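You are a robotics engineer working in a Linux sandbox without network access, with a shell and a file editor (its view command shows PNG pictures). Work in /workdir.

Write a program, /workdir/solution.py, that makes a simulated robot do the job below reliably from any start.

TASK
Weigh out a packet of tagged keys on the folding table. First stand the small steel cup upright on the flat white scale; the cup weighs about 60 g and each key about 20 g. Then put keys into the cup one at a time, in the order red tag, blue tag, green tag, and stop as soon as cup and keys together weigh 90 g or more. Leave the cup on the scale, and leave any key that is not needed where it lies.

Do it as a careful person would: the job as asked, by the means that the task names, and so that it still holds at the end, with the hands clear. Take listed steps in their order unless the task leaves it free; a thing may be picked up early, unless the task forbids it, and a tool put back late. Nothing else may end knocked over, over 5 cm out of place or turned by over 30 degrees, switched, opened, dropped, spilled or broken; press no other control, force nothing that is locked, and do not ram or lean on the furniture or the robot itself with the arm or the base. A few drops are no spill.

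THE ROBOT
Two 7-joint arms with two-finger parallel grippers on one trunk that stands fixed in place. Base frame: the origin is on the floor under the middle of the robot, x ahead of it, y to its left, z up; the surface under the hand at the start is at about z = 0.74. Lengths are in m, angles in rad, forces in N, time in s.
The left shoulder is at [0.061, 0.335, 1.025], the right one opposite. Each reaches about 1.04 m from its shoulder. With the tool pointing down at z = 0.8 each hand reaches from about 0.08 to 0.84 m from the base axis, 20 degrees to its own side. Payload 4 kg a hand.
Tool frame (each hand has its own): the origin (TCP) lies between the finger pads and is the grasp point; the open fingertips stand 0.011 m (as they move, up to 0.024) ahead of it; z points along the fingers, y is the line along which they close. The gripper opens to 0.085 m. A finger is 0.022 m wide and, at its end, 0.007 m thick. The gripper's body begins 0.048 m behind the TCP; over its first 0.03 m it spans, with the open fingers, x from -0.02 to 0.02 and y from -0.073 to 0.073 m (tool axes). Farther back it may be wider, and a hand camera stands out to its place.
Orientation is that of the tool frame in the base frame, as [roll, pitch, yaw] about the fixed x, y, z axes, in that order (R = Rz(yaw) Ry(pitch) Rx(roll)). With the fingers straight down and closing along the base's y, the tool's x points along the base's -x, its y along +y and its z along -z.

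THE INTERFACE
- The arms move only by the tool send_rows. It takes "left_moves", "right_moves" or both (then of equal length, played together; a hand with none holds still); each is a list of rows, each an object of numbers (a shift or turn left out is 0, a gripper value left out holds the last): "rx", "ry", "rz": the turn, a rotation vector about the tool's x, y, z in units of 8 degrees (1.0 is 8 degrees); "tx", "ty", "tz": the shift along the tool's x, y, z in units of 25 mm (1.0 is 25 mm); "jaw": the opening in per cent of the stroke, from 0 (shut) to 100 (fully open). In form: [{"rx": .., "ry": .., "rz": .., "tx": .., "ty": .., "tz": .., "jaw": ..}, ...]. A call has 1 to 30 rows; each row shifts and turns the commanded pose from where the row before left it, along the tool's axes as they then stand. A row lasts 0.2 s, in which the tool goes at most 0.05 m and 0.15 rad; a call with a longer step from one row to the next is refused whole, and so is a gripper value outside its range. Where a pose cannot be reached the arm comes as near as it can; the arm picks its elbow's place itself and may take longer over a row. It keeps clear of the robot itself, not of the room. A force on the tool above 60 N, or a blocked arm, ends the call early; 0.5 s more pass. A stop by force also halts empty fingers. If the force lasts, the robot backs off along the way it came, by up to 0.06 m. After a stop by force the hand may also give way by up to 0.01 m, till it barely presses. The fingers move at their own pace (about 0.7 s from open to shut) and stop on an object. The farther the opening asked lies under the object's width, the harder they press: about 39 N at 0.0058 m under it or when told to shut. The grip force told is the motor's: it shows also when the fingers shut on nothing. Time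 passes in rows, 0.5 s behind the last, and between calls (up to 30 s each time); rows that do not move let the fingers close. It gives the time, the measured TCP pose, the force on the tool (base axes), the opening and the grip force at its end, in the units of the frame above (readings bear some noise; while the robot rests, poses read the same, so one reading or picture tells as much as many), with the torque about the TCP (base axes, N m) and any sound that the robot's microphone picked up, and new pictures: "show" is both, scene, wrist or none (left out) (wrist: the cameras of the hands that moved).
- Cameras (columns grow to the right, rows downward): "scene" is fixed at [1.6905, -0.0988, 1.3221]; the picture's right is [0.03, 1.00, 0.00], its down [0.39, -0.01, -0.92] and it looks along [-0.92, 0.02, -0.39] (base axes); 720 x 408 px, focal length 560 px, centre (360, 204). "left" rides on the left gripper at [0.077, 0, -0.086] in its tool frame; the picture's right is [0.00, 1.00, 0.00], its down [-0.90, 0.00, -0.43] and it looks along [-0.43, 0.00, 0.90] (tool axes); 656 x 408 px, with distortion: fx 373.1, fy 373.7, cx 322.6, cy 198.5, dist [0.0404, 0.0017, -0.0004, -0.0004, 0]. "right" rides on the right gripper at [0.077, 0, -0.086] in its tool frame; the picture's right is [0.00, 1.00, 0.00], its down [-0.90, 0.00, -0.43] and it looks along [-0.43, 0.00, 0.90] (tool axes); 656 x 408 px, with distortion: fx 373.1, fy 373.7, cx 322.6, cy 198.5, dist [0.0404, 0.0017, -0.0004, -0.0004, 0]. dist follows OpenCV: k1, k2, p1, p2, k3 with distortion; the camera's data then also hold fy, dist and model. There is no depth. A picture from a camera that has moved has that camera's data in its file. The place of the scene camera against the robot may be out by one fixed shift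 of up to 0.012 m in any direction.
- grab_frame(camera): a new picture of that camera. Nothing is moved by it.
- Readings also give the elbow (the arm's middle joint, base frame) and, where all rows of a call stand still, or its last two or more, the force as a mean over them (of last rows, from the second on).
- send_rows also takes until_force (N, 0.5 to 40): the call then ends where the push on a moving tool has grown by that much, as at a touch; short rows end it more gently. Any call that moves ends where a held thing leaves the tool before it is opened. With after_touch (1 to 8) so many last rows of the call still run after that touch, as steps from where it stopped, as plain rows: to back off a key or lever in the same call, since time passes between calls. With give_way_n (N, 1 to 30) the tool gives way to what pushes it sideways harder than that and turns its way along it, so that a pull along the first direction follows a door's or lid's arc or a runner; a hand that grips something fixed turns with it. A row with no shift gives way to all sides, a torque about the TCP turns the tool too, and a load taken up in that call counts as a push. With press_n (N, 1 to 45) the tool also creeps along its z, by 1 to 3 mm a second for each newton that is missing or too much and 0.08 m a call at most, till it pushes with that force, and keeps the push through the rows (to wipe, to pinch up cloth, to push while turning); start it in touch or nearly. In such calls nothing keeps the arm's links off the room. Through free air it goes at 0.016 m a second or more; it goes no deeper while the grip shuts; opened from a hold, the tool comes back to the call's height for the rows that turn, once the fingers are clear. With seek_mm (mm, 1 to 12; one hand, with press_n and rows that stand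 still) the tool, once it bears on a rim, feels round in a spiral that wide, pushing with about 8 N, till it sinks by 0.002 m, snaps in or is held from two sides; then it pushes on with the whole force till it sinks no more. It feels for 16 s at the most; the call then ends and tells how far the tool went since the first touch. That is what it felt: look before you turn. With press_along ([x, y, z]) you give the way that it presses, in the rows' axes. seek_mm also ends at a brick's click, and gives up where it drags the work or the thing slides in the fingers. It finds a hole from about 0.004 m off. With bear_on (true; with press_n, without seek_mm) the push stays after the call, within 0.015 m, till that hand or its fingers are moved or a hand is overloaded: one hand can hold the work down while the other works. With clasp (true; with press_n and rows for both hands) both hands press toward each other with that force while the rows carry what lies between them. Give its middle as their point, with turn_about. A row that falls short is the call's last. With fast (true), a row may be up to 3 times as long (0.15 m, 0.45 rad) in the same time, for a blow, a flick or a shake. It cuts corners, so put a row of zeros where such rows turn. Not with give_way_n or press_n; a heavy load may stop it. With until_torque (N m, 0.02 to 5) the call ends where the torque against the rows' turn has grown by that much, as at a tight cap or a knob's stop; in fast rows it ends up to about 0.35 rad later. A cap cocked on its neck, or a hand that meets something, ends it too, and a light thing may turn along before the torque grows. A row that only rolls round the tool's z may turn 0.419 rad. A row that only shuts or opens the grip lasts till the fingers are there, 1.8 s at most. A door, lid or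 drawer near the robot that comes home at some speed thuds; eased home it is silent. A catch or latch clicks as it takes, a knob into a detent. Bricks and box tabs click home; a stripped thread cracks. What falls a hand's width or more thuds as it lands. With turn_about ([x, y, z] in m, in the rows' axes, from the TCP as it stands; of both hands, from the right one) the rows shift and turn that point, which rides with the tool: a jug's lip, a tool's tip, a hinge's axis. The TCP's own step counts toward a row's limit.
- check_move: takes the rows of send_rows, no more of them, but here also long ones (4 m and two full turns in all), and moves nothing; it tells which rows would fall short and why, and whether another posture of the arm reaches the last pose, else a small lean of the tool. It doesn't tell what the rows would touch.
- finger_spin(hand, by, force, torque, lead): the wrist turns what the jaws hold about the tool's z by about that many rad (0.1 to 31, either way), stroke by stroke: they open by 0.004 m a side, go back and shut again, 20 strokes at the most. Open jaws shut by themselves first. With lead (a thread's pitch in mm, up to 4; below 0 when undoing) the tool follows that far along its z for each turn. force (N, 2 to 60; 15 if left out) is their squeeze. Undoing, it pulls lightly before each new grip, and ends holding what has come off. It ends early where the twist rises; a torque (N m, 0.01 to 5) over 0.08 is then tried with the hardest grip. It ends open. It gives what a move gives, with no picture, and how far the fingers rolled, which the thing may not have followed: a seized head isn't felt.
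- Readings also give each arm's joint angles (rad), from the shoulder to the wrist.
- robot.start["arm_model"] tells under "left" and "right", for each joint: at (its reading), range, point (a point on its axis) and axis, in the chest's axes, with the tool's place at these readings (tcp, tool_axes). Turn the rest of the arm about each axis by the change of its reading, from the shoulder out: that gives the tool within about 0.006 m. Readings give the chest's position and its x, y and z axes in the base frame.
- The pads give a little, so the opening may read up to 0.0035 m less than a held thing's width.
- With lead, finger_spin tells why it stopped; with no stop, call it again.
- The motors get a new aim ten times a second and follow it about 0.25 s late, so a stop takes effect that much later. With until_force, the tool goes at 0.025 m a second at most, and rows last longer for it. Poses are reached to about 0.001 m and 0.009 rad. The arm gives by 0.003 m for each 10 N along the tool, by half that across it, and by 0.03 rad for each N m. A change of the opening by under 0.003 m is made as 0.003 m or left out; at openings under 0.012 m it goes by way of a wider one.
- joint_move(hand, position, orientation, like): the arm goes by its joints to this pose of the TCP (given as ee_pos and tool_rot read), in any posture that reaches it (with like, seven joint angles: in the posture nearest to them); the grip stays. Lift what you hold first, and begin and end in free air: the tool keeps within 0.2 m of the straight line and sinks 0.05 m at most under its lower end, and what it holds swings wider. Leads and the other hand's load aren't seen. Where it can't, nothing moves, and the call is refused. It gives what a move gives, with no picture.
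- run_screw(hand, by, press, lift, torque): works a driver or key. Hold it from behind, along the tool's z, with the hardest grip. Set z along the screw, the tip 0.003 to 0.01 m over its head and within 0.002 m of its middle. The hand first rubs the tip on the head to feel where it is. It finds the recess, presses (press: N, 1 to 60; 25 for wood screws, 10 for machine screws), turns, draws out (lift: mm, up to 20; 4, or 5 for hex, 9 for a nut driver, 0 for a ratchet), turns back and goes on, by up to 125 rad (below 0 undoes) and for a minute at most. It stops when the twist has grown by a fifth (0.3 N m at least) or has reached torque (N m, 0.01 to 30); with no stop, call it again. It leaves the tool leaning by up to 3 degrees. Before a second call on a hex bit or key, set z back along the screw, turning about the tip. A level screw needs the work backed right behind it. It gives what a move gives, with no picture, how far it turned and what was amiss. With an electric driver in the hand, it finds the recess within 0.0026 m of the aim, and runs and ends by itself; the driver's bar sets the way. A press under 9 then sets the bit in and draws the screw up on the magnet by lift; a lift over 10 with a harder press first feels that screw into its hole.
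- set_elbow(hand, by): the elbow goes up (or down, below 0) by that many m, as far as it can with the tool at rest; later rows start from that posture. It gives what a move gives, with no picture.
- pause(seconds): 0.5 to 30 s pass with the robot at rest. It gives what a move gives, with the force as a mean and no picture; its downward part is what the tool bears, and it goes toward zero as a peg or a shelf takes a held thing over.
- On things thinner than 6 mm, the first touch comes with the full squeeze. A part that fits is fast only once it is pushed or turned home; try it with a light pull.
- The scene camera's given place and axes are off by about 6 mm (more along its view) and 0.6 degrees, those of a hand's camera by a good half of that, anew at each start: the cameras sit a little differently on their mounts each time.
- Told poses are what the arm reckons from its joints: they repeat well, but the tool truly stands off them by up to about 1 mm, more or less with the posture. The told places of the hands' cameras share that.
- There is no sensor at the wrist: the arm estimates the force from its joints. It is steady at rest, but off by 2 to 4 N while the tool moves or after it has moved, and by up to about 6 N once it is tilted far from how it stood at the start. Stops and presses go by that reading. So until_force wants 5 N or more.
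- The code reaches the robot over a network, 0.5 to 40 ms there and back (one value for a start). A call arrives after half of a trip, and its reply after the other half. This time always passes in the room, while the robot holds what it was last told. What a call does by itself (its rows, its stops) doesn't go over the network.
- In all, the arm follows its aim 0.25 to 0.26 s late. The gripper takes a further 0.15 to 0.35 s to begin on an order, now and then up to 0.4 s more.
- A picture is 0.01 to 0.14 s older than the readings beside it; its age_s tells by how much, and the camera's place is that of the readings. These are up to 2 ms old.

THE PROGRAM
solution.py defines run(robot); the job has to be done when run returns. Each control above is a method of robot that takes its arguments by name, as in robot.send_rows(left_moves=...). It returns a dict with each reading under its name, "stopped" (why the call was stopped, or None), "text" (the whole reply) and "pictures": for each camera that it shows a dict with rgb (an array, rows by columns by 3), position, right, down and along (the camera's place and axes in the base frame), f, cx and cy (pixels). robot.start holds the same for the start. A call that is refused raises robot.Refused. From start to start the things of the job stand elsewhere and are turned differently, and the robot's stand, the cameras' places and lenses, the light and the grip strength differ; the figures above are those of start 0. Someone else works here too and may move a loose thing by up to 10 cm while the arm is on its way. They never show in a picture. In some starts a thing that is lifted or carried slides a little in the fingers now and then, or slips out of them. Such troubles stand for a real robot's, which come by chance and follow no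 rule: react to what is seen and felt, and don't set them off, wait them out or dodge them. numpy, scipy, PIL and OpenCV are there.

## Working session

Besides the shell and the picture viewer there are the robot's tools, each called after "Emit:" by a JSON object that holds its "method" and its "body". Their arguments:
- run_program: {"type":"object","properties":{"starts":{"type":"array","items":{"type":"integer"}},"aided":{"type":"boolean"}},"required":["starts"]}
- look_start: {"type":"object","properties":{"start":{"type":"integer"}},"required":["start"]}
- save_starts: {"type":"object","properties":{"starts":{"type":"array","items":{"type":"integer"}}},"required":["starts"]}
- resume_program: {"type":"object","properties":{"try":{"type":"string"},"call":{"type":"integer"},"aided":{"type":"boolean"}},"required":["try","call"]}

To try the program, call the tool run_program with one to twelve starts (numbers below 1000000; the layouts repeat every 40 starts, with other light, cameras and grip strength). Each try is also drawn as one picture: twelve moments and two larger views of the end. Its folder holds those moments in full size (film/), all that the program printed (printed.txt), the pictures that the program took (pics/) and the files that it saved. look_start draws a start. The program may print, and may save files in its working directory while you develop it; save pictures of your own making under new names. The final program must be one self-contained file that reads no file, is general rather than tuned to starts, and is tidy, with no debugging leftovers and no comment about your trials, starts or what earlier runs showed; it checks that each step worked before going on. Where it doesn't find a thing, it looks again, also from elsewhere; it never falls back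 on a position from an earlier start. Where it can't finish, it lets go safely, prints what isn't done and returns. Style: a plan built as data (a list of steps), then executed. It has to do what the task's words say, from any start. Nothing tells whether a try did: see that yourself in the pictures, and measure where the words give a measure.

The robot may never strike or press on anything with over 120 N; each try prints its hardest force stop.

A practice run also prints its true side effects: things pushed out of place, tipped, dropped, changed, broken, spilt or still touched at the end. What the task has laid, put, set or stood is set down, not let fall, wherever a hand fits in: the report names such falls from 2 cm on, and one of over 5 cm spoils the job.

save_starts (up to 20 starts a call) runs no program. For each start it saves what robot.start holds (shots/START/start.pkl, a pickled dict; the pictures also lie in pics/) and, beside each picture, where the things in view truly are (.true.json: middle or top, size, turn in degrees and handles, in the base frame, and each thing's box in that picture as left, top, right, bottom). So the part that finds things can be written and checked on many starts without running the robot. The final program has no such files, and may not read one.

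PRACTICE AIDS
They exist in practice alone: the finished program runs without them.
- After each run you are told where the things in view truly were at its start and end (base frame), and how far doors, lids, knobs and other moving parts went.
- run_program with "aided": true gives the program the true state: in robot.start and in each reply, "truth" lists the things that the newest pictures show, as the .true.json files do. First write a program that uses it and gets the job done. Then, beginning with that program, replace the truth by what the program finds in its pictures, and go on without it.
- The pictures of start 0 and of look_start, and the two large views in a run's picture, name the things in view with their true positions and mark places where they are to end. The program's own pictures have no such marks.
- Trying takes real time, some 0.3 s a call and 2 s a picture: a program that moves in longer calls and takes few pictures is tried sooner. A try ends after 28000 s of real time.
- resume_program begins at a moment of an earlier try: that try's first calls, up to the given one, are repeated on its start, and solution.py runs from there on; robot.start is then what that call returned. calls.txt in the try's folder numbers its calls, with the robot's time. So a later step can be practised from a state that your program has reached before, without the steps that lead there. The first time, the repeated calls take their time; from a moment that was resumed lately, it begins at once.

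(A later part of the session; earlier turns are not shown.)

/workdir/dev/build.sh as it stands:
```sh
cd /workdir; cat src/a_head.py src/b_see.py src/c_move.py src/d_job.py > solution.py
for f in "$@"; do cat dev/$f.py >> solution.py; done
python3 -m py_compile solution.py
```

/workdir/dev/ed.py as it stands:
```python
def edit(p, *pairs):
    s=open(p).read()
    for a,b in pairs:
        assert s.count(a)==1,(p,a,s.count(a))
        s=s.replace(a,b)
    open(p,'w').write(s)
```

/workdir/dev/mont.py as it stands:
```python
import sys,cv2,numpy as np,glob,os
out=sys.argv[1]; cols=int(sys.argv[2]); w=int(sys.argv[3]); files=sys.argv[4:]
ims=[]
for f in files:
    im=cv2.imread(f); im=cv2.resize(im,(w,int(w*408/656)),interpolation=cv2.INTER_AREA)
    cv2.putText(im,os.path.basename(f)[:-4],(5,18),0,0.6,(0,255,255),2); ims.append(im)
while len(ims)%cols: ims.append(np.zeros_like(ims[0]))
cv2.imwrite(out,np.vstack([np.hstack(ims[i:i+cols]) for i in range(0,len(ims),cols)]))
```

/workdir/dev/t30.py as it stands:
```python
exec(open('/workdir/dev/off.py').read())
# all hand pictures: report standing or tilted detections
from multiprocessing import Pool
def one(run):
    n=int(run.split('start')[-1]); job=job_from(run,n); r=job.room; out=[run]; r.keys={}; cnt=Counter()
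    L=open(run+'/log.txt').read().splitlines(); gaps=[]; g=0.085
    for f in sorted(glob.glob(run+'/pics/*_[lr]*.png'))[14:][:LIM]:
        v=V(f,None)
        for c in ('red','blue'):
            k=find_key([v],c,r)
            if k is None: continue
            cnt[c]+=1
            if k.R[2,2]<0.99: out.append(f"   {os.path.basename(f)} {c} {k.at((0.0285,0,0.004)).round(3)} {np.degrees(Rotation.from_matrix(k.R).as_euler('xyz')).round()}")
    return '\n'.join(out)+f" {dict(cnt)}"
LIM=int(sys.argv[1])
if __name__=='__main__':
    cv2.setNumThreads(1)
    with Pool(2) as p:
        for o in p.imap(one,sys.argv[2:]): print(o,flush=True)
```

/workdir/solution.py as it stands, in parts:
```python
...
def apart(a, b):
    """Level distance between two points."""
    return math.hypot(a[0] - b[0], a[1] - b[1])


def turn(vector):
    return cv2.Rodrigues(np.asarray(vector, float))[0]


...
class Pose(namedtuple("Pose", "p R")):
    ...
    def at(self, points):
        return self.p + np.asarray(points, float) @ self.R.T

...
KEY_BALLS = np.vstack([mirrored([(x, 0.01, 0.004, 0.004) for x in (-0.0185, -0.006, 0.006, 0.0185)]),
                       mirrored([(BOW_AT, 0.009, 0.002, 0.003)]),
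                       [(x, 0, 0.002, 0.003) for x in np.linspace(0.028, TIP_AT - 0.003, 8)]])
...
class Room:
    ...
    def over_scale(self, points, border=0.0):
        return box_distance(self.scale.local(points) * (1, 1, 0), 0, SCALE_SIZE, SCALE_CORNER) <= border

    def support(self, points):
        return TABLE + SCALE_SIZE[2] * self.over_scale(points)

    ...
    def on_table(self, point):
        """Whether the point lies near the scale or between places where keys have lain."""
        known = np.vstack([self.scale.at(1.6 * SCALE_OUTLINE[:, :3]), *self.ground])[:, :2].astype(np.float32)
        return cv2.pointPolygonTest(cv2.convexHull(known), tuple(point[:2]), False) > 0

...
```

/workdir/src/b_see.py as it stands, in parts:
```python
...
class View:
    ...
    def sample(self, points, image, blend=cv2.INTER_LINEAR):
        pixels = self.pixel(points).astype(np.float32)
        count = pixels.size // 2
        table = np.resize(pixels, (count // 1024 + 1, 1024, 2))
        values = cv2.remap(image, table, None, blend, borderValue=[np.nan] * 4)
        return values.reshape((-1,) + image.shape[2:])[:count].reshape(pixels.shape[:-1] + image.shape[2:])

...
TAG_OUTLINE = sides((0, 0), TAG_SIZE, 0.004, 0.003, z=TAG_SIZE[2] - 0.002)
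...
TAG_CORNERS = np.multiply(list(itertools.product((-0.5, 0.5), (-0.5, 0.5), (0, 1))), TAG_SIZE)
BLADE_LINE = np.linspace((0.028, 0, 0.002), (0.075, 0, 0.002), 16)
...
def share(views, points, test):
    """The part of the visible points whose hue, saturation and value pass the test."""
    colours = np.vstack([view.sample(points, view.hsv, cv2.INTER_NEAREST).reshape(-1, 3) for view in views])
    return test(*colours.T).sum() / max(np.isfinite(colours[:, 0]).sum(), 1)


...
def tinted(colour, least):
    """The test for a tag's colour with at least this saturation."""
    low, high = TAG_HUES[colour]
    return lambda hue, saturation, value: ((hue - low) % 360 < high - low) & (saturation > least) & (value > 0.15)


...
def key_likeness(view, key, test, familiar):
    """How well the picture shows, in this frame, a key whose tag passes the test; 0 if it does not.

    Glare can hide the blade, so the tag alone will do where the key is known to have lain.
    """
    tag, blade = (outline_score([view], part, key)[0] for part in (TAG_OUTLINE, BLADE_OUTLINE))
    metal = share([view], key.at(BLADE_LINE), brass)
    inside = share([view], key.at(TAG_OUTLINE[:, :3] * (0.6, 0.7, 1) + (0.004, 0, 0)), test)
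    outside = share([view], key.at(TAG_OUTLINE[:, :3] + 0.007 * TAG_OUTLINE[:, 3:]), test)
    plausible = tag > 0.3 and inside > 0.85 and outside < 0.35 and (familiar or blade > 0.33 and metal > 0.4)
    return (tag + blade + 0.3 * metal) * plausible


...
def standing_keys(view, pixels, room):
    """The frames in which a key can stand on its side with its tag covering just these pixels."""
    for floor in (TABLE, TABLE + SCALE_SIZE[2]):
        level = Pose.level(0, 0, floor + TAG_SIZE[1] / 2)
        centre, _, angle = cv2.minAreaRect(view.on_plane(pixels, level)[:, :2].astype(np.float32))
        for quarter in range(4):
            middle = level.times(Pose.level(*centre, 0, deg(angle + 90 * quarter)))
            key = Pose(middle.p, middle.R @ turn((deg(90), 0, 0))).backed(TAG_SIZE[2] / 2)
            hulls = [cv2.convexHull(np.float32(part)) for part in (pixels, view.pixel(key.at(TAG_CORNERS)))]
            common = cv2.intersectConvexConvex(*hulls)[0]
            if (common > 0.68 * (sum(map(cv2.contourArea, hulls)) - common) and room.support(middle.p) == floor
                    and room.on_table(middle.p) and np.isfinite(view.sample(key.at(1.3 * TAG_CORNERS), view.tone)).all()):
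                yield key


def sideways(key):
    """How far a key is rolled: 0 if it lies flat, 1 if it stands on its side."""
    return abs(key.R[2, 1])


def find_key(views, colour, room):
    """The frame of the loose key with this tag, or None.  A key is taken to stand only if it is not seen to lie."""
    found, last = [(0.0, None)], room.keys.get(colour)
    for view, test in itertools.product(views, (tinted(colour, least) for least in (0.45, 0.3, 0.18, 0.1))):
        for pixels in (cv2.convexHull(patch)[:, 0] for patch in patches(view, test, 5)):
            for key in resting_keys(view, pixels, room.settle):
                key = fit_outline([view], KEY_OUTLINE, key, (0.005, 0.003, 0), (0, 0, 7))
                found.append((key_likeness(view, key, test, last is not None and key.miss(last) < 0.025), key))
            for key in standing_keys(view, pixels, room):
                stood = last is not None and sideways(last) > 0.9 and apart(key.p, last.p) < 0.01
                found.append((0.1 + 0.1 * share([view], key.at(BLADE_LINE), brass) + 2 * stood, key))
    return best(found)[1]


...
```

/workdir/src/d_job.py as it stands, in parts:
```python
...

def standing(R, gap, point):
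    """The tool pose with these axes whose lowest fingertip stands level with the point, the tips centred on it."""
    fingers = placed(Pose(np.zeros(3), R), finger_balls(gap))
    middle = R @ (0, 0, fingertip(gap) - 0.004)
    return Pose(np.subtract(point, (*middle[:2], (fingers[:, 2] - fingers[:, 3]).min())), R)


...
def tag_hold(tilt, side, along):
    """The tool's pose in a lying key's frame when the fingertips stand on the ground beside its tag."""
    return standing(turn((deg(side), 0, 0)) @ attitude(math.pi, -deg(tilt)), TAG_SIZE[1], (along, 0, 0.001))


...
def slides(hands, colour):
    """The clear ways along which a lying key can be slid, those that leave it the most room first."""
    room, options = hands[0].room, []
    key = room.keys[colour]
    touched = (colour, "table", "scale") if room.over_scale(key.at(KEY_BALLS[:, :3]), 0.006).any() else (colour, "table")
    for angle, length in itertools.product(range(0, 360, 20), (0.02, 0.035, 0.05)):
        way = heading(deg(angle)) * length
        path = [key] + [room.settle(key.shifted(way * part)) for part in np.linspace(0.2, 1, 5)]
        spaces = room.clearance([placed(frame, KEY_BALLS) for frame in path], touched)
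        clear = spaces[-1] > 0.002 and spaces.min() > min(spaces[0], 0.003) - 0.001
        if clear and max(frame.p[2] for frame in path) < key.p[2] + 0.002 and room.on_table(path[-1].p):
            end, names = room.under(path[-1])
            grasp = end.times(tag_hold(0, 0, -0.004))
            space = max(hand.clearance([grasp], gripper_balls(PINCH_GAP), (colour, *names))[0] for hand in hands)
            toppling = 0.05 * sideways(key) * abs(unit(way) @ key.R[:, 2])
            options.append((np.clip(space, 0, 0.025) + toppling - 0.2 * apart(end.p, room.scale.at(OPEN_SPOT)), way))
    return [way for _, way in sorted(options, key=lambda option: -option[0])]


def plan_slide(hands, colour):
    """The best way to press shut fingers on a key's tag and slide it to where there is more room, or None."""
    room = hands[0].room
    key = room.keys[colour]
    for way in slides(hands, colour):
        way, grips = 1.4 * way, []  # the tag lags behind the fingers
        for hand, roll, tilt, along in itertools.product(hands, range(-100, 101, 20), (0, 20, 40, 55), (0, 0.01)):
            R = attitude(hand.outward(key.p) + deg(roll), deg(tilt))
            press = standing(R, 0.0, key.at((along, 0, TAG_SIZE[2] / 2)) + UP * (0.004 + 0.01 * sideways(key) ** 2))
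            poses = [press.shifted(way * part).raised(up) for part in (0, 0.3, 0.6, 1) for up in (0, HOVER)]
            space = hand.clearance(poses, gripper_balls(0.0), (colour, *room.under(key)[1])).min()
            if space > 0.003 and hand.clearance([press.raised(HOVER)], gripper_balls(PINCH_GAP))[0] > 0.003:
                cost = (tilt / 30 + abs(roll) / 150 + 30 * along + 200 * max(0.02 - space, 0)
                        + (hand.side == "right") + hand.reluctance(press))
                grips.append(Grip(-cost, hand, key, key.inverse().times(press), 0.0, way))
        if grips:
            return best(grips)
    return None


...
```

```bash
cd /workdir && cp -r src src_v4 && python3 - <<'EOF'
import sys; sys.path.insert(0,'dev')
from ed import edit
edit('src/b_see.py',
('''            common = cv2.intersectConvexConvex(*hulls)[0]
            if (common > 0.68 * (sum(map(cv2.contourArea, hulls)) - common) and room.support(middle.p) == floor
                    and room.on_table(middle.p) and np.isfinite(view.sample(key.at(1.3 * TAG_CORNERS), view.tone)).all()):
                yield key
''','''            common = cv2.intersectConvexConvex(*hulls)[0]
            covers = common > 0.68 * (sum(map(cv2.contourArea, hulls)) - common)
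            whole = np.isfinite(view.sample(key.at(1.3 * TAG_CORNERS), view.tone)).all()
            if covers and whole and room.support(middle.p) == floor:
                yield key
'''),
('''                stood = last is not None and sideways(last) > 0.9 and apart(key.p, last.p) < 0.01
                found.append((0.1 + 0.1 * share([view], key.at(BLADE_LINE), brass) + 2 * stood, key))
''','''                metal = share([view], key.at(BLADE_LINE), brass)
                stood = last is not None and sideways(last) > 0.9 and apart(key.p, last.p) < 0.01
                found.append(((0.1 * metal + 2 * stood) * (metal > 0.4), key))
'''))
edit('src/d_job.py',
('''def standing(R, gap, point):''','''def on_tips(R, gap, point):'''),
('''    return standing(turn(''','''    return on_tips(turn('''),
('''press = standing(R,''','''press = on_tips(R,'''),
('''    touched = (colour, "table", "scale") if room.over_scale(key.at(KEY_BALLS[:, :3]), 0.006).any() else (colour, "table")
''','''    by_scale = room.over_scale(key.at(KEY_BALLS[:, :3]), 0.006).any()
    touched = (colour, "table", "scale") if by_scale else (colour, "table")
'''))
EOF
sh dev/build.sh && awk 'length>120' solution.py; timeout 550 python3 dev/t30.py 200 runs/016_start149 runs/016_start152 runs/015_start10[0-5]
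```

```text
runs/016_start149
   119_left.png red [ 0.675 -0.009  0.756] [ -0. -13. -62.]
   124_left.png red [ 0.674 -0.007  0.756] [ -1. -13. -62.]
   127_left.png red [ 0.674 -0.008  0.755] [ -1. -12. -62.]
   180_left.png blue [ 0.649 -0.071  0.753] [  51.    1. -102.]
   195_left.png blue [ 0.649 -0.071  0.753] [  51.    1. -102.]
   207_left.png blue [ 0.648 -0.071  0.752] [  48.    1. -102.]
   218_left.png blue [ 0.649 -0.071  0.753] [  48.    0. -102.]
   233_left.png blue [ 0.649 -0.071  0.755] [  53.   -0. -102.]
   245_left.png blue [ 0.649 -0.07   0.754] [  90.    0. -100.]
   254_left.png blue [ 0.645 -0.071  0.751] [  40.    1. -104.]
   258_left.png blue [ 0.645 -0.071  0.751] [  40.    1. -104.]
   269_left.png blue [ 0.645 -0.071  0.751] [  40.    1. -104.]
   273_left.png blue [ 0.645 -0.07   0.751] [  40.    1. -104.]
   280_left.png blue [ 0.645 -0.069  0.751] [  40.    2. -105.]
   284_left.png blue [ 0.645 -0.07   0.751] [  40.    2. -105.]
   293_left.png blue [ 0.646 -0.071  0.751] [  40.    1. -102.]
   307_left.png blue [ 0.646 -0.071  0.751] [  40.    1. -102.]
   312_left.png blue [ 0.645 -0.07   0.751] [  40.    1. -102.]
   315_left.png blue [ 0.645 -0.07   0.751] [  40.    2. -103.]
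   322_left.png blue [ 0.646 -0.07   0.754] [  90.    0. -101.]
   329_left.png blue [ 0.646 -0.07   0.751] [  40.    1. -102.]
   333_left.png blue [ 0.645 -0.07   0.751] [  40.    2. -102.]
   339_left.png blue [ 0.647 -0.069  0.754] [  90.    0. -100.]
   344_left.png blue [ 0.647 -0.069  0.754] [  90.    0. -101.]
   352_left.png blue [ 0.646 -0.07   0.751] [  40.    1. -103.]
   356_left.png blue [ 0.645 -0.07   0.751] [  40.    1. -103.]
   360_left.png blue [ 0.647 -0.07   0.754] [  90.    0. -101.]
   372_left.png blue [ 0.619 -0.068  0.754] [  90.    0. -100.]
   375_left.png blue [ 0.62  -0.068  0.754] [  90.    0. -100.]
   378_left.png blue [ 0.618 -0.068  0.754] [  90.    0. -101.]
   394_left.png blue [ 0.618 -0.069  0.754] [  90.    0. -101.]
   397_left.png blue [ 0.619 -0.069  0.754] [  90.    0. -100.]
   400_left.png blue [ 0.616 -0.068  0.754] [  90.    0. -102.]
   420_left.png blue [ 0.619 -0.068  0.754] [  90.    0. -100.]
   423_left.png blue [ 0.62  -0.068  0.754] [  90.    0. -100.]
   426_left.png blue [ 0.618 -0.067  0.754] [  90.    0. -101.]
   442_left.png blue [ 0.618 -0.069  0.754] [  90.    0. -100.]
   445_left.png blue [ 0.619 -0.068  0.754] [  90.    0. -100.]
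   448_left.png blue [ 0.617 -0.068  0.754] [  90.    0. -101.] {'red': 8, 'blue': 43}
runs/016_start152 {'red': 5, 'blue': 3}
runs/015_start100 {'red': 2, 'blue': 2}
runs/015_start101 {'red': 2, 'blue': 4}
runs/015_start102 {'red': 2, 'blue': 2}
runs/015_start103 {'blue': 5, 'red': 2}
runs/015_start104 {'red': 3, 'blue': 2}
runs/015_start105 {'red': 3, 'blue': 3}
```

```bash
cd /workdir && tail -40 view/t31.txt; cat runs/016_start152/printed.txt; ls runs/016_start152/pics/*.png | wc -l; ls runs/016_start152/pics/*.png | tail -45 | xargs -n1 basename | tr '\n' ' '
```

```text
  037_right blue 0.18 [0.653 0.047 0.754] iou 0.71 fill 1.03 sat 0.64 brass 0.88
  037_right blue 0.1 [0.653 0.046 0.754] iou 0.70 fill 1.04 sat 0.64 brass 1.00
  047_right blue 0.1 [0.636 0.041 0.754] iou 0.77 fill 0.79 sat 0.11 brass 0.00
  069_right blue 0.45 [0.656 0.043 0.754] iou 0.82 fill 1.01 sat 0.66 brass 0.44
  069_right blue 0.3 [0.656 0.042 0.754] iou 0.81 fill 1.02 sat 0.66 brass 0.81
  069_right blue 0.18 [0.656 0.042 0.754] iou 0.81 fill 1.01 sat 0.66 brass 0.94
  069_right blue 0.1 [0.656 0.043 0.754] iou 0.80 fill 1.01 sat 0.66 brass 0.75
  076_left green 0.1 [ 0.679 -0.098  0.772] iou 0.73 fill 0.61 sat 0.12 brass 0.00
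  104_left green 0.1 [ 0.679 -0.096  0.772] iou 0.77 fill 0.59 sat 0.11 brass 0.00
  107_left green 0.1 [ 0.678 -0.099  0.772] iou 0.79 fill 0.61 sat 0.11 brass 0.06
  155_left blue 0.3 [ 0.695 -0.01   0.754] iou 0.76 fill 1.04 sat 0.62 brass 0.00
  155_left blue 0.18 [ 0.695 -0.01   0.754] iou 0.83 fill 1.03 sat 0.61 brass 0.00
  155_left blue 0.1 [ 0.695 -0.01   0.754] iou 0.84 fill 1.03 sat 0.61 brass 0.00
  158_left blue 0.18 [ 0.695 -0.01   0.754] iou 0.73 fill 1.01 sat 0.56 brass 0.00
  158_left blue 0.1 [ 0.696 -0.01   0.754] iou 0.74 fill 1.01 sat 0.56 brass 0.00
  161_left blue 0.3 [ 0.693 -0.01   0.754] iou 0.70 fill 1.03 sat 0.58 brass 0.00
  161_left blue 0.18 [ 0.693 -0.01   0.754] iou 0.76 fill 1.02 sat 0.58 brass 0.00
  161_left blue 0.1 [ 0.693 -0.01   0.754] iou 0.77 fill 1.03 sat 0.58 brass 0.00
  178_left blue 0.3 [ 0.695 -0.01   0.754] iou 0.75 fill 1.04 sat 0.62 brass 0.00
  178_left blue 0.18 [ 0.695 -0.01   0.754] iou 0.80 fill 1.03 sat 0.61 brass 0.00
  178_left blue 0.1 [ 0.695 -0.01   0.754] iou 0.81 fill 1.03 sat 0.61 brass 0.00
  181_left blue 0.18 [ 0.696 -0.011  0.754] iou 0.73 fill 1.00 sat 0.57 brass 0.00
  181_left blue 0.1 [ 0.696 -0.011  0.754] iou 0.74 fill 1.00 sat 0.56 brass 0.00
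  184_left blue 0.18 [ 0.692 -0.011  0.754] iou 0.72 fill 1.03 sat 0.56 brass 0.00
  184_left blue 0.1 [ 0.692 -0.011  0.754] iou 0.73 fill 1.02 sat 0.56 brass 0.00
  203_left blue 0.3 [ 0.695 -0.009  0.754] iou 0.76 fill 1.04 sat 0.62 brass 0.00
  203_left blue 0.18 [ 0.695 -0.009  0.754] iou 0.84 fill 1.03 sat 0.61 brass 0.00
  203_left blue 0.1 [ 0.695 -0.009  0.754] iou 0.84 fill 1.03 sat 0.61 brass 0.00
  206_left blue 0.18 [ 0.696 -0.011  0.754] iou 0.74 fill 1.02 sat 0.56 brass 0.00
  206_left blue 0.1 [ 0.696 -0.011  0.754] iou 0.74 fill 1.02 sat 0.56 brass 0.00
  209_left blue 0.3 [ 0.693 -0.01   0.754] iou 0.70 fill 1.03 sat 0.58 brass 0.00
  209_left blue 0.18 [ 0.693 -0.01   0.754] iou 0.76 fill 1.03 sat 0.57 brass 0.00
  209_left blue 0.1 [ 0.693 -0.01   0.754] iou 0.76 fill 1.04 sat 0.57 brass 0.00
  225_left blue 0.3 [ 0.695 -0.01   0.754] iou 0.75 fill 1.03 sat 0.62 brass 0.00
  225_left blue 0.18 [ 0.695 -0.01   0.754] iou 0.80 fill 1.03 sat 0.61 brass 0.00
  225_left blue 0.1 [ 0.695 -0.01   0.754] iou 0.81 fill 1.03 sat 0.61 brass 0.00
  228_left blue 0.18 [ 0.696 -0.011  0.754] iou 0.73 fill 0.99 sat 0.57 brass 0.00
  228_left blue 0.1 [ 0.696 -0.011  0.754] iou 0.75 fill 0.99 sat 0.56 brass 0.00
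  232_left blue 0.18 [ 0.692 -0.011  0.754] iou 0.72 fill 1.03 sat 0.56 brass 0.00
  232_left blue 0.1 [ 0.692 -0.011  0.754] iou 0.73 fill 1.02 sat 0.56 brass 0.00
The cup with 0 keys weighs 60 g.
Setback in 'put the red key in the cup, if it is needed': the left hand fell short of its place
The cup with 0 keys weighs 60 g.
The cup with 1 keys weighs 76 g.
dropped blue edge [-0.094  0.087  0.008] 13
Setback in 'put the blue key in the cup, if it is needed': chaos
The cup with 1 keys weighs 76 g.
Setback in 'find the blue key, if it is needed': it is not in view
Setback in 'find the blue key, if it is needed': it is not in view
Not done: find the blue key, if it is needed; put the blue key in the cup, if it is needed; put the green key in the cup, if it is needed
57
040_right.png 044_right.png 047_right.png 051_right.png 054_right.png 058_right.png 069_right.png 076_left.png 080_left.png 099_left.png 104_left.png 107_left.png 115_left.png 126_left.png 132_left.png 135_left.png 151_left.png 155_left.png 158_left.png 161_left.png 164_left.png 168_left.png 171_left.png 174_left.png 178_left.png 181_left.png 184_left.png 187_left.png 191_left.png 194_left.png 197_left.png 203_left.png 206_left.png 209_left.png 212_left.png 216_left.png 219_left.png 222_left.png 225_left.png 228_left.png 232_left.png 235_left.png 238_left.png 241_left.png 245_left.png 
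```

```bash
cd /workdir && python3 dev/mont.py view/m1.png 2 656 runs/016_start152/pics/{151,155,158,161}_left.png
```

```text
(no output)
```

View /workdir/view/m1.png

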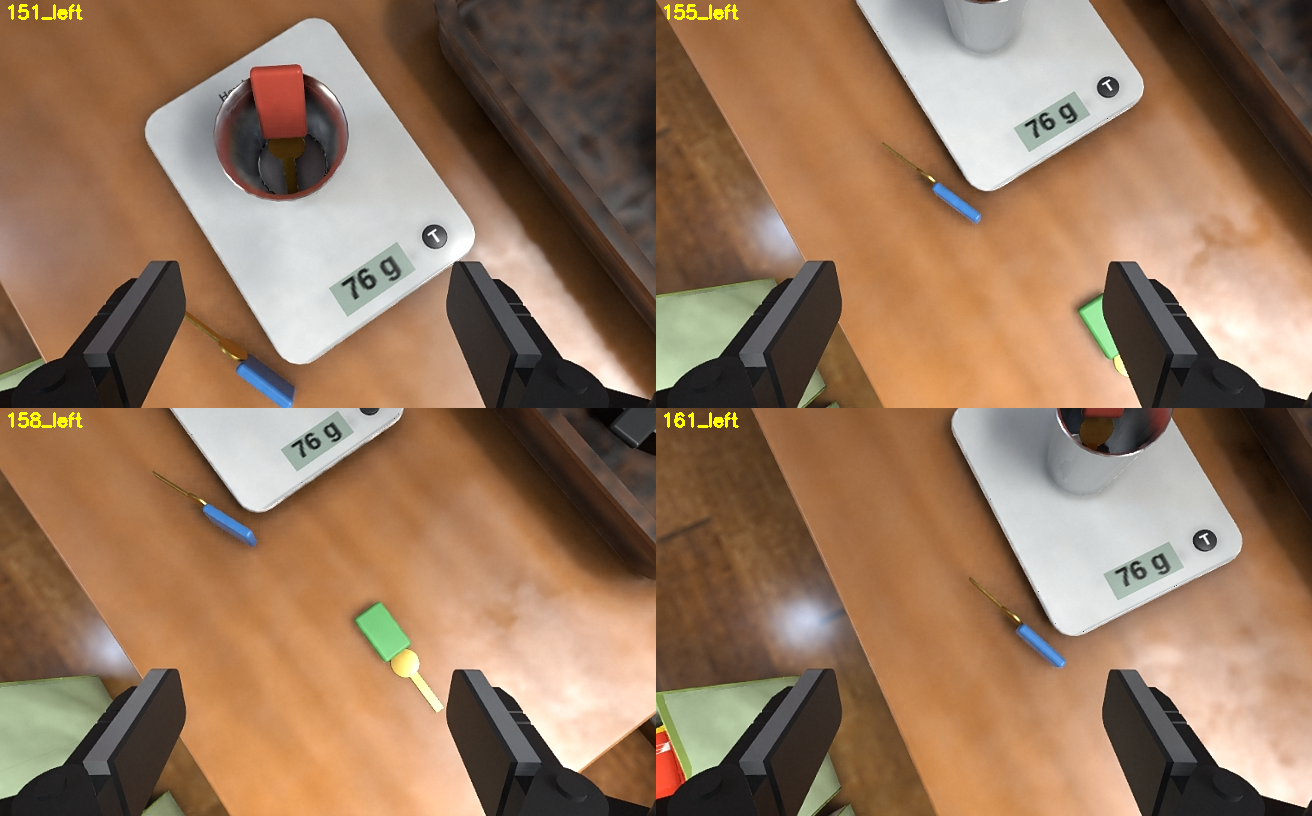

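```bash
cd /workdir && python3 - <<'EOF'
import sys; sys.path.insert(0,'dev')
from ed import edit
edit('src/b_see.py',
('''                metal = share([view], key.at(BLADE_LINE), brass)
                stood = last is not None and sideways(last) > 0.9 and apart(key.p, last.p) < 0.01
                found.append(((0.1 * metal + 2 * stood) * (metal > 0.4), key))
''','''                if share([view], key.at(TAG_OUTLINE[:, :3] * 0.7), tinted(colour, 0.38)) > 0.8:
                    stood = last is not None and sideways(last) > 0.9 and apart(key.p, last.p) < 0.01
                    found.append((0.1 + 0.1 * share([view], key.at(BLADE_LINE), brass) + 2 * stood, key))
'''),
('''            if covers and whole and room.support(middle.p) == floor:''',
'''            if covers and whole and room.support(middle.p) == floor and room.on_table(middle.p):'''))
EOF
sh dev/build.sh && awk 'length>120' solution.py; timeout 550 python3 dev/t30.py 200 runs/016_start149 runs/016_start152 runs/016_start15[0345] runs/015_start1* | cut -c1-110 | awk '!/ (40|48|51|53)\. /'
```

```text
runs/016_start149
   119_left.png red [ 0.675 -0.009  0.756] [ -0. -13. -62.]
   124_left.png red [ 0.674 -0.007  0.756] [ -1. -13. -62.]
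   127_left.png red [ 0.674 -0.008  0.755] [ -1. -12. -62.]
   245_left.png blue [ 0.649 -0.07   0.754] [  90.    0. -100.]
   339_left.png blue [ 0.647 -0.069  0.754] [  90.    0. -100.]
   344_left.png blue [ 0.647 -0.069  0.754] [  90.    0. -101.]
   360_left.png blue [ 0.647 -0.07   0.754] [  90.    0. -101.]
   372_left.png blue [ 0.619 -0.068  0.754] [  90.    0. -100.]
   375_left.png blue [ 0.62  -0.068  0.754] [  90.    0. -100.]
   378_left.png blue [ 0.618 -0.068  0.754] [  90.    0. -101.]
   394_left.png blue [ 0.618 -0.069  0.754] [  90.    0. -101.]
   397_left.png blue [ 0.619 -0.069  0.754] [  90.    0. -100.]
   400_left.png blue [ 0.616 -0.068  0.754] [  90.    0. -102.]
   420_left.png blue [ 0.619 -0.068  0.754] [  90.    0. -100.]
   423_left.png blue [ 0.62  -0.068  0.754] [  90.    0. -100.]
   426_left.png blue [ 0.618 -0.067  0.754] [  90.    0. -101.]
   442_left.png blue [ 0.618 -0.069  0.754] [  90.    0. -100.]
   445_left.png blue [ 0.619 -0.068  0.754] [  90.    0. -100.]
   448_left.png blue [ 0.617 -0.068  0.754] [  90.    0. -101.] {'red': 8, 'blue': 42}
runs/016_start152
   155_left.png blue [ 0.695 -0.01   0.754] [90.  0. 21.]
   158_left.png blue [ 0.695 -0.01   0.754] [90.  0. 21.]
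   161_left.png blue [ 0.693 -0.01   0.754] [90.  0. 22.]
   178_left.png blue [ 0.695 -0.01   0.754] [90.  0. 21.]
   181_left.png blue [ 0.696 -0.011  0.754] [90.  0. 20.]
   184_left.png blue [ 0.692 -0.011  0.754] [90.  0. 22.]
   203_left.png blue [ 0.695 -0.009  0.754] [90.  0. 21.]
   206_left.png blue [ 0.696 -0.011  0.754] [90.  0. 20.]
   209_left.png blue [ 0.693 -0.01   0.754] [90.  0. 21.]
   225_left.png blue [ 0.695 -0.01   0.754] [90. -0. 21.]
   228_left.png blue [ 0.696 -0.011  0.754] [90.  0. 20.]
   232_left.png blue [ 0.692 -0.011  0.754] [90.  0. 22.] {'red': 5, 'blue': 15}
runs/016_start150
   101_left.png red [0.723 0.025 0.758] [  1. -16. -89.]
   106_left.png red [0.723 0.024 0.758] [  1. -16. -89.]
   109_left.png red [0.723 0.024 0.759] [  1. -16. -89.]
   152_left.png blue [ 0.694 -0.041  0.757] [ -1. -15.  24.]
   157_left.png blue [ 0.692 -0.04   0.757] [ -1. -15.  23.]
   160_left.png blue [ 0.692 -0.04   0.757] [ -1. -15.  24.] {'blue': 8, 'red': 5}
runs/016_start153
   162_left.png blue [ 0.747 -0.004  0.755] [  0. -12. -79.]
   167_left.png blue [ 0.746 -0.006  0.756] [ -1. -13. -79.]
   170_left.png blue [ 0.746 -0.006  0.756] [ -1. -13. -79.] {'red': 9, 'blue': 6}
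runs/016_start154
   096_right.png red [ 0.721 -0.058  0.753] [ -4.  11. 157.]
   103_right.png red [ 0.721 -0.058  0.753] [ -4.  11. 158.]
   111_left.png red [ 0.719 -0.059  0.753] [ -4.  11. 158.]
   125_left.png red [ 0.72  -0.059  0.753] [ -4.  11. 158.]
   130_left.png red [ 0.72  -0.059  0.753] [ -4.  11. 158.]
   142_left.png red [ 0.72  -0.059  0.753] [ -4.  11. 158.]
   147_left.png red [ 0.72  -0.059  0.753] [ -4.  11. 158.]
   160_left.png red [ 0.718 -0.06   0.753] [ -2.  11. 157.]
   165_left.png red [ 0.718 -0.06   0.753] [ -2.  11. 156.]
   168_left.png red [ 0.718 -0.06   0.753] [ -2.  11. 157.]
   216_right.png blue [0.746 0.011 0.757] [ -0. -14. -31.]
   221_right.png blue [0.745 0.012 0.756] [  1. -14. -31.]
   224_right.png blue [0.745 0.011 0.757] [  0. -14. -31.] {'blue': 9, 'red': 12}
runs/016_start155
   175_left.png blue [ 0.65  -0.082  0.758] [-17. -13.  60.]
   179_left.png blue [ 0.649 -0.082  0.757] [-20. -12.  60.] {'red': 4, 'blue': 8}
runs/015_start100 {'red': 2, 'blue': 2}
runs/015_start101 {'red': 2, 'blue': 4}
runs/015_start102 {'red': 2, 'blue': 2}
runs/015_start103 {'blue': 5, 'red': 2}
runs/015_start104 {'red': 3, 'blue': 2}
runs/015_start105 {'red': 3, 'blue': 3}
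runs/015_start106
   069_right.png blue [0.726 0.095 0.754] [90.  0. 44.]
   086_right.png blue [0.722 0.092 0.754] [90.  0. 44.]
   097_right.png blue [0.726 0.095 0.754] [90.  0. 44.] {'blue': 6, 'red': 2}
runs/015_start107 {'red': 2, 'blue': 4}
runs/015_start108 {'red': 2, 'blue': 2}
runs/015_start109 {'red': 3, 'blue': 9}
runs/015_start110
   138_left.png blue [ 0.78  -0.078  0.772] [  90.    0. -118.]
   149_left.png blue [0.815 0.013 0.761] [-12. -18. -54.]
   154_left.png blue [0.814 0.011 0.762] [-13. -18. -53.]
   161_left.png blue [0.813 0.013 0.761] [-12. -18. -53.]
   165_left.png blue [0.813 0.011 0.762] [-12. -18. -53.]
   172_left.png blue [0.813 0.012 0.761] [-13. -18. -53.]
   177_left.png blue [0.814 0.01  0.762] [-13. -18. -54.]
   184_left.png blue [0.813 0.013 0.761] [-11. -18. -54.]
   188_left.png blue [0.814 0.011 0.762] [-11. -19. -53.]
   195_left.png blue [0.813 0.013 0.761] [-11. -18. -54.]
   199_left.png blue [0.814 0.011 0.762] [-13. -18. -53.]
   206_left.png blue [0.813 0.013 0.761] [-12. -18. -53.]
   210_left.png blue [0.814 0.011 0.762] [-12. -18. -53.]
   217_left.png blue [0.813 0.013 0.761] [-11. -19. -54.] {'blue': 20, 'red': 2}
runs/015_start111 {'red': 2, 'blue': 2}
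```

```bash
cd /workdir && python3 dev/mont.py view/m1.png 2 656 runs/015_start106/pics/{069,086,097}_right.png $(ls runs/015_start106/pics/*_left.png | sed -n 2,2p); cat runs/015_start106/printed.txt; ls runs/015_start106/pics/*.png | xargs -n1 basename | tr '\n' ' '
```

```text
The cup with 0 keys weighs 60 g.
The cup with 1 keys weighs 76 g.
The cup with 2 keys weighs 92 g.
000_left.png 000_right.png 000_scene.png 009_right.png 012_right.png 016_right.png 019_right.png 023_right.png 026_right.png 030_right.png 033_right.png 037_right.png 040_right.png 044_right.png 047_right.png 051_right.png 054_right.png 058_right.png 069_right.png 074_right.png 078_right.png 086_right.png 097_right.png 104_left.png 107_left.png 116_left.png 126_left.png 
```

View /workdir/view/m1.png

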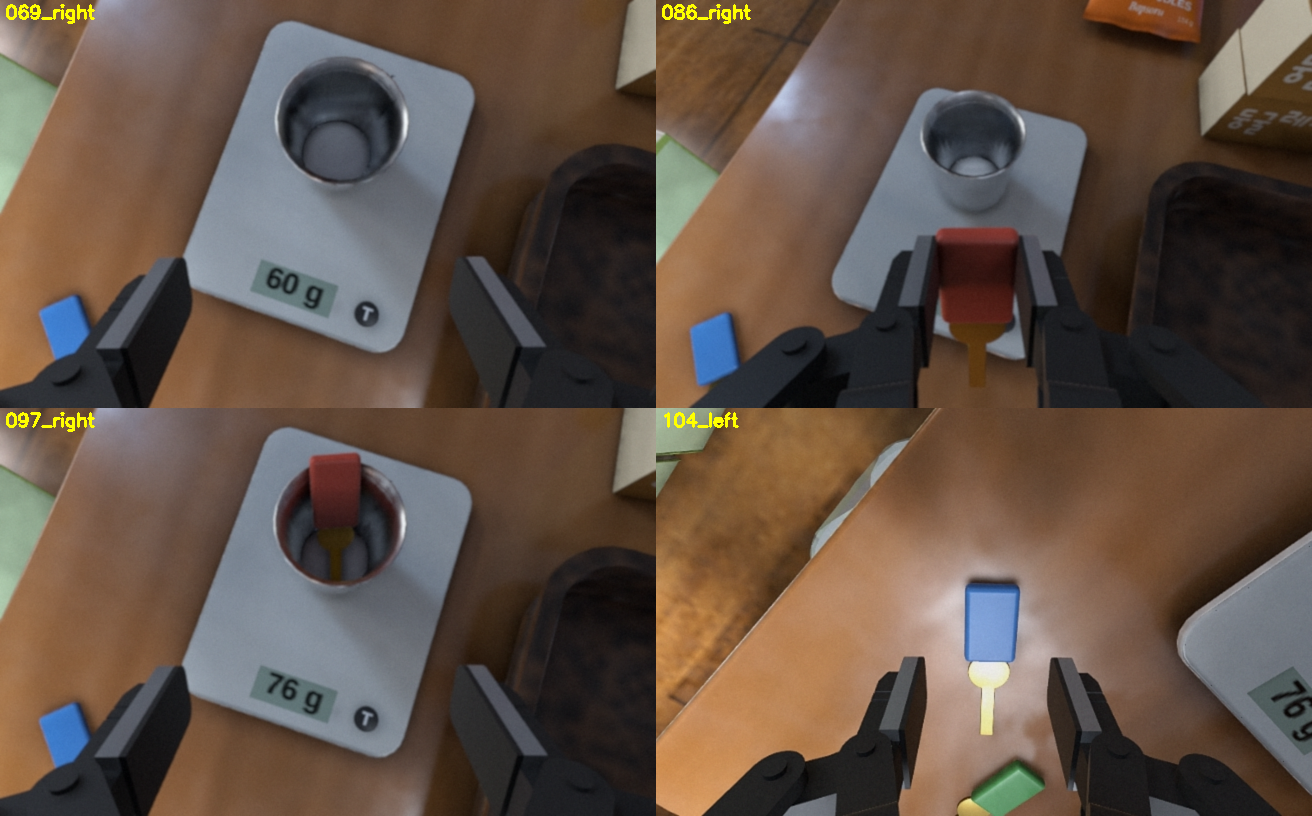

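```bash
cd /workdir && python3 - <<'EOF'
import sys; sys.path.insert(0,'dev')
from ed import edit
edit('src/b_see.py',
('''    """The frame of the loose key with this tag, or None.  A key is taken to stand only if it is not seen to lie."""
    found, last = [(0.0, None)], room.keys.get(colour)
''','''    """The frame of the loose key with this tag, or None.

    From some sides a key looks the same lying or standing, so it is taken to lie unless it was last seen standing.
    """
    found, last = [(0.0, None)], room.keys.get(colour)
    may_stand = last is None or sideways(last) > 0.5
'''),
('''            for key in standing_keys(view, pixels, room):
''','''            for key in standing_keys(view, pixels, room) if may_stand else ():
'''))
EOF
sh dev/build.sh debug chaos2 && awk 'length>120' src/*.py
```

```text
(no output)
```

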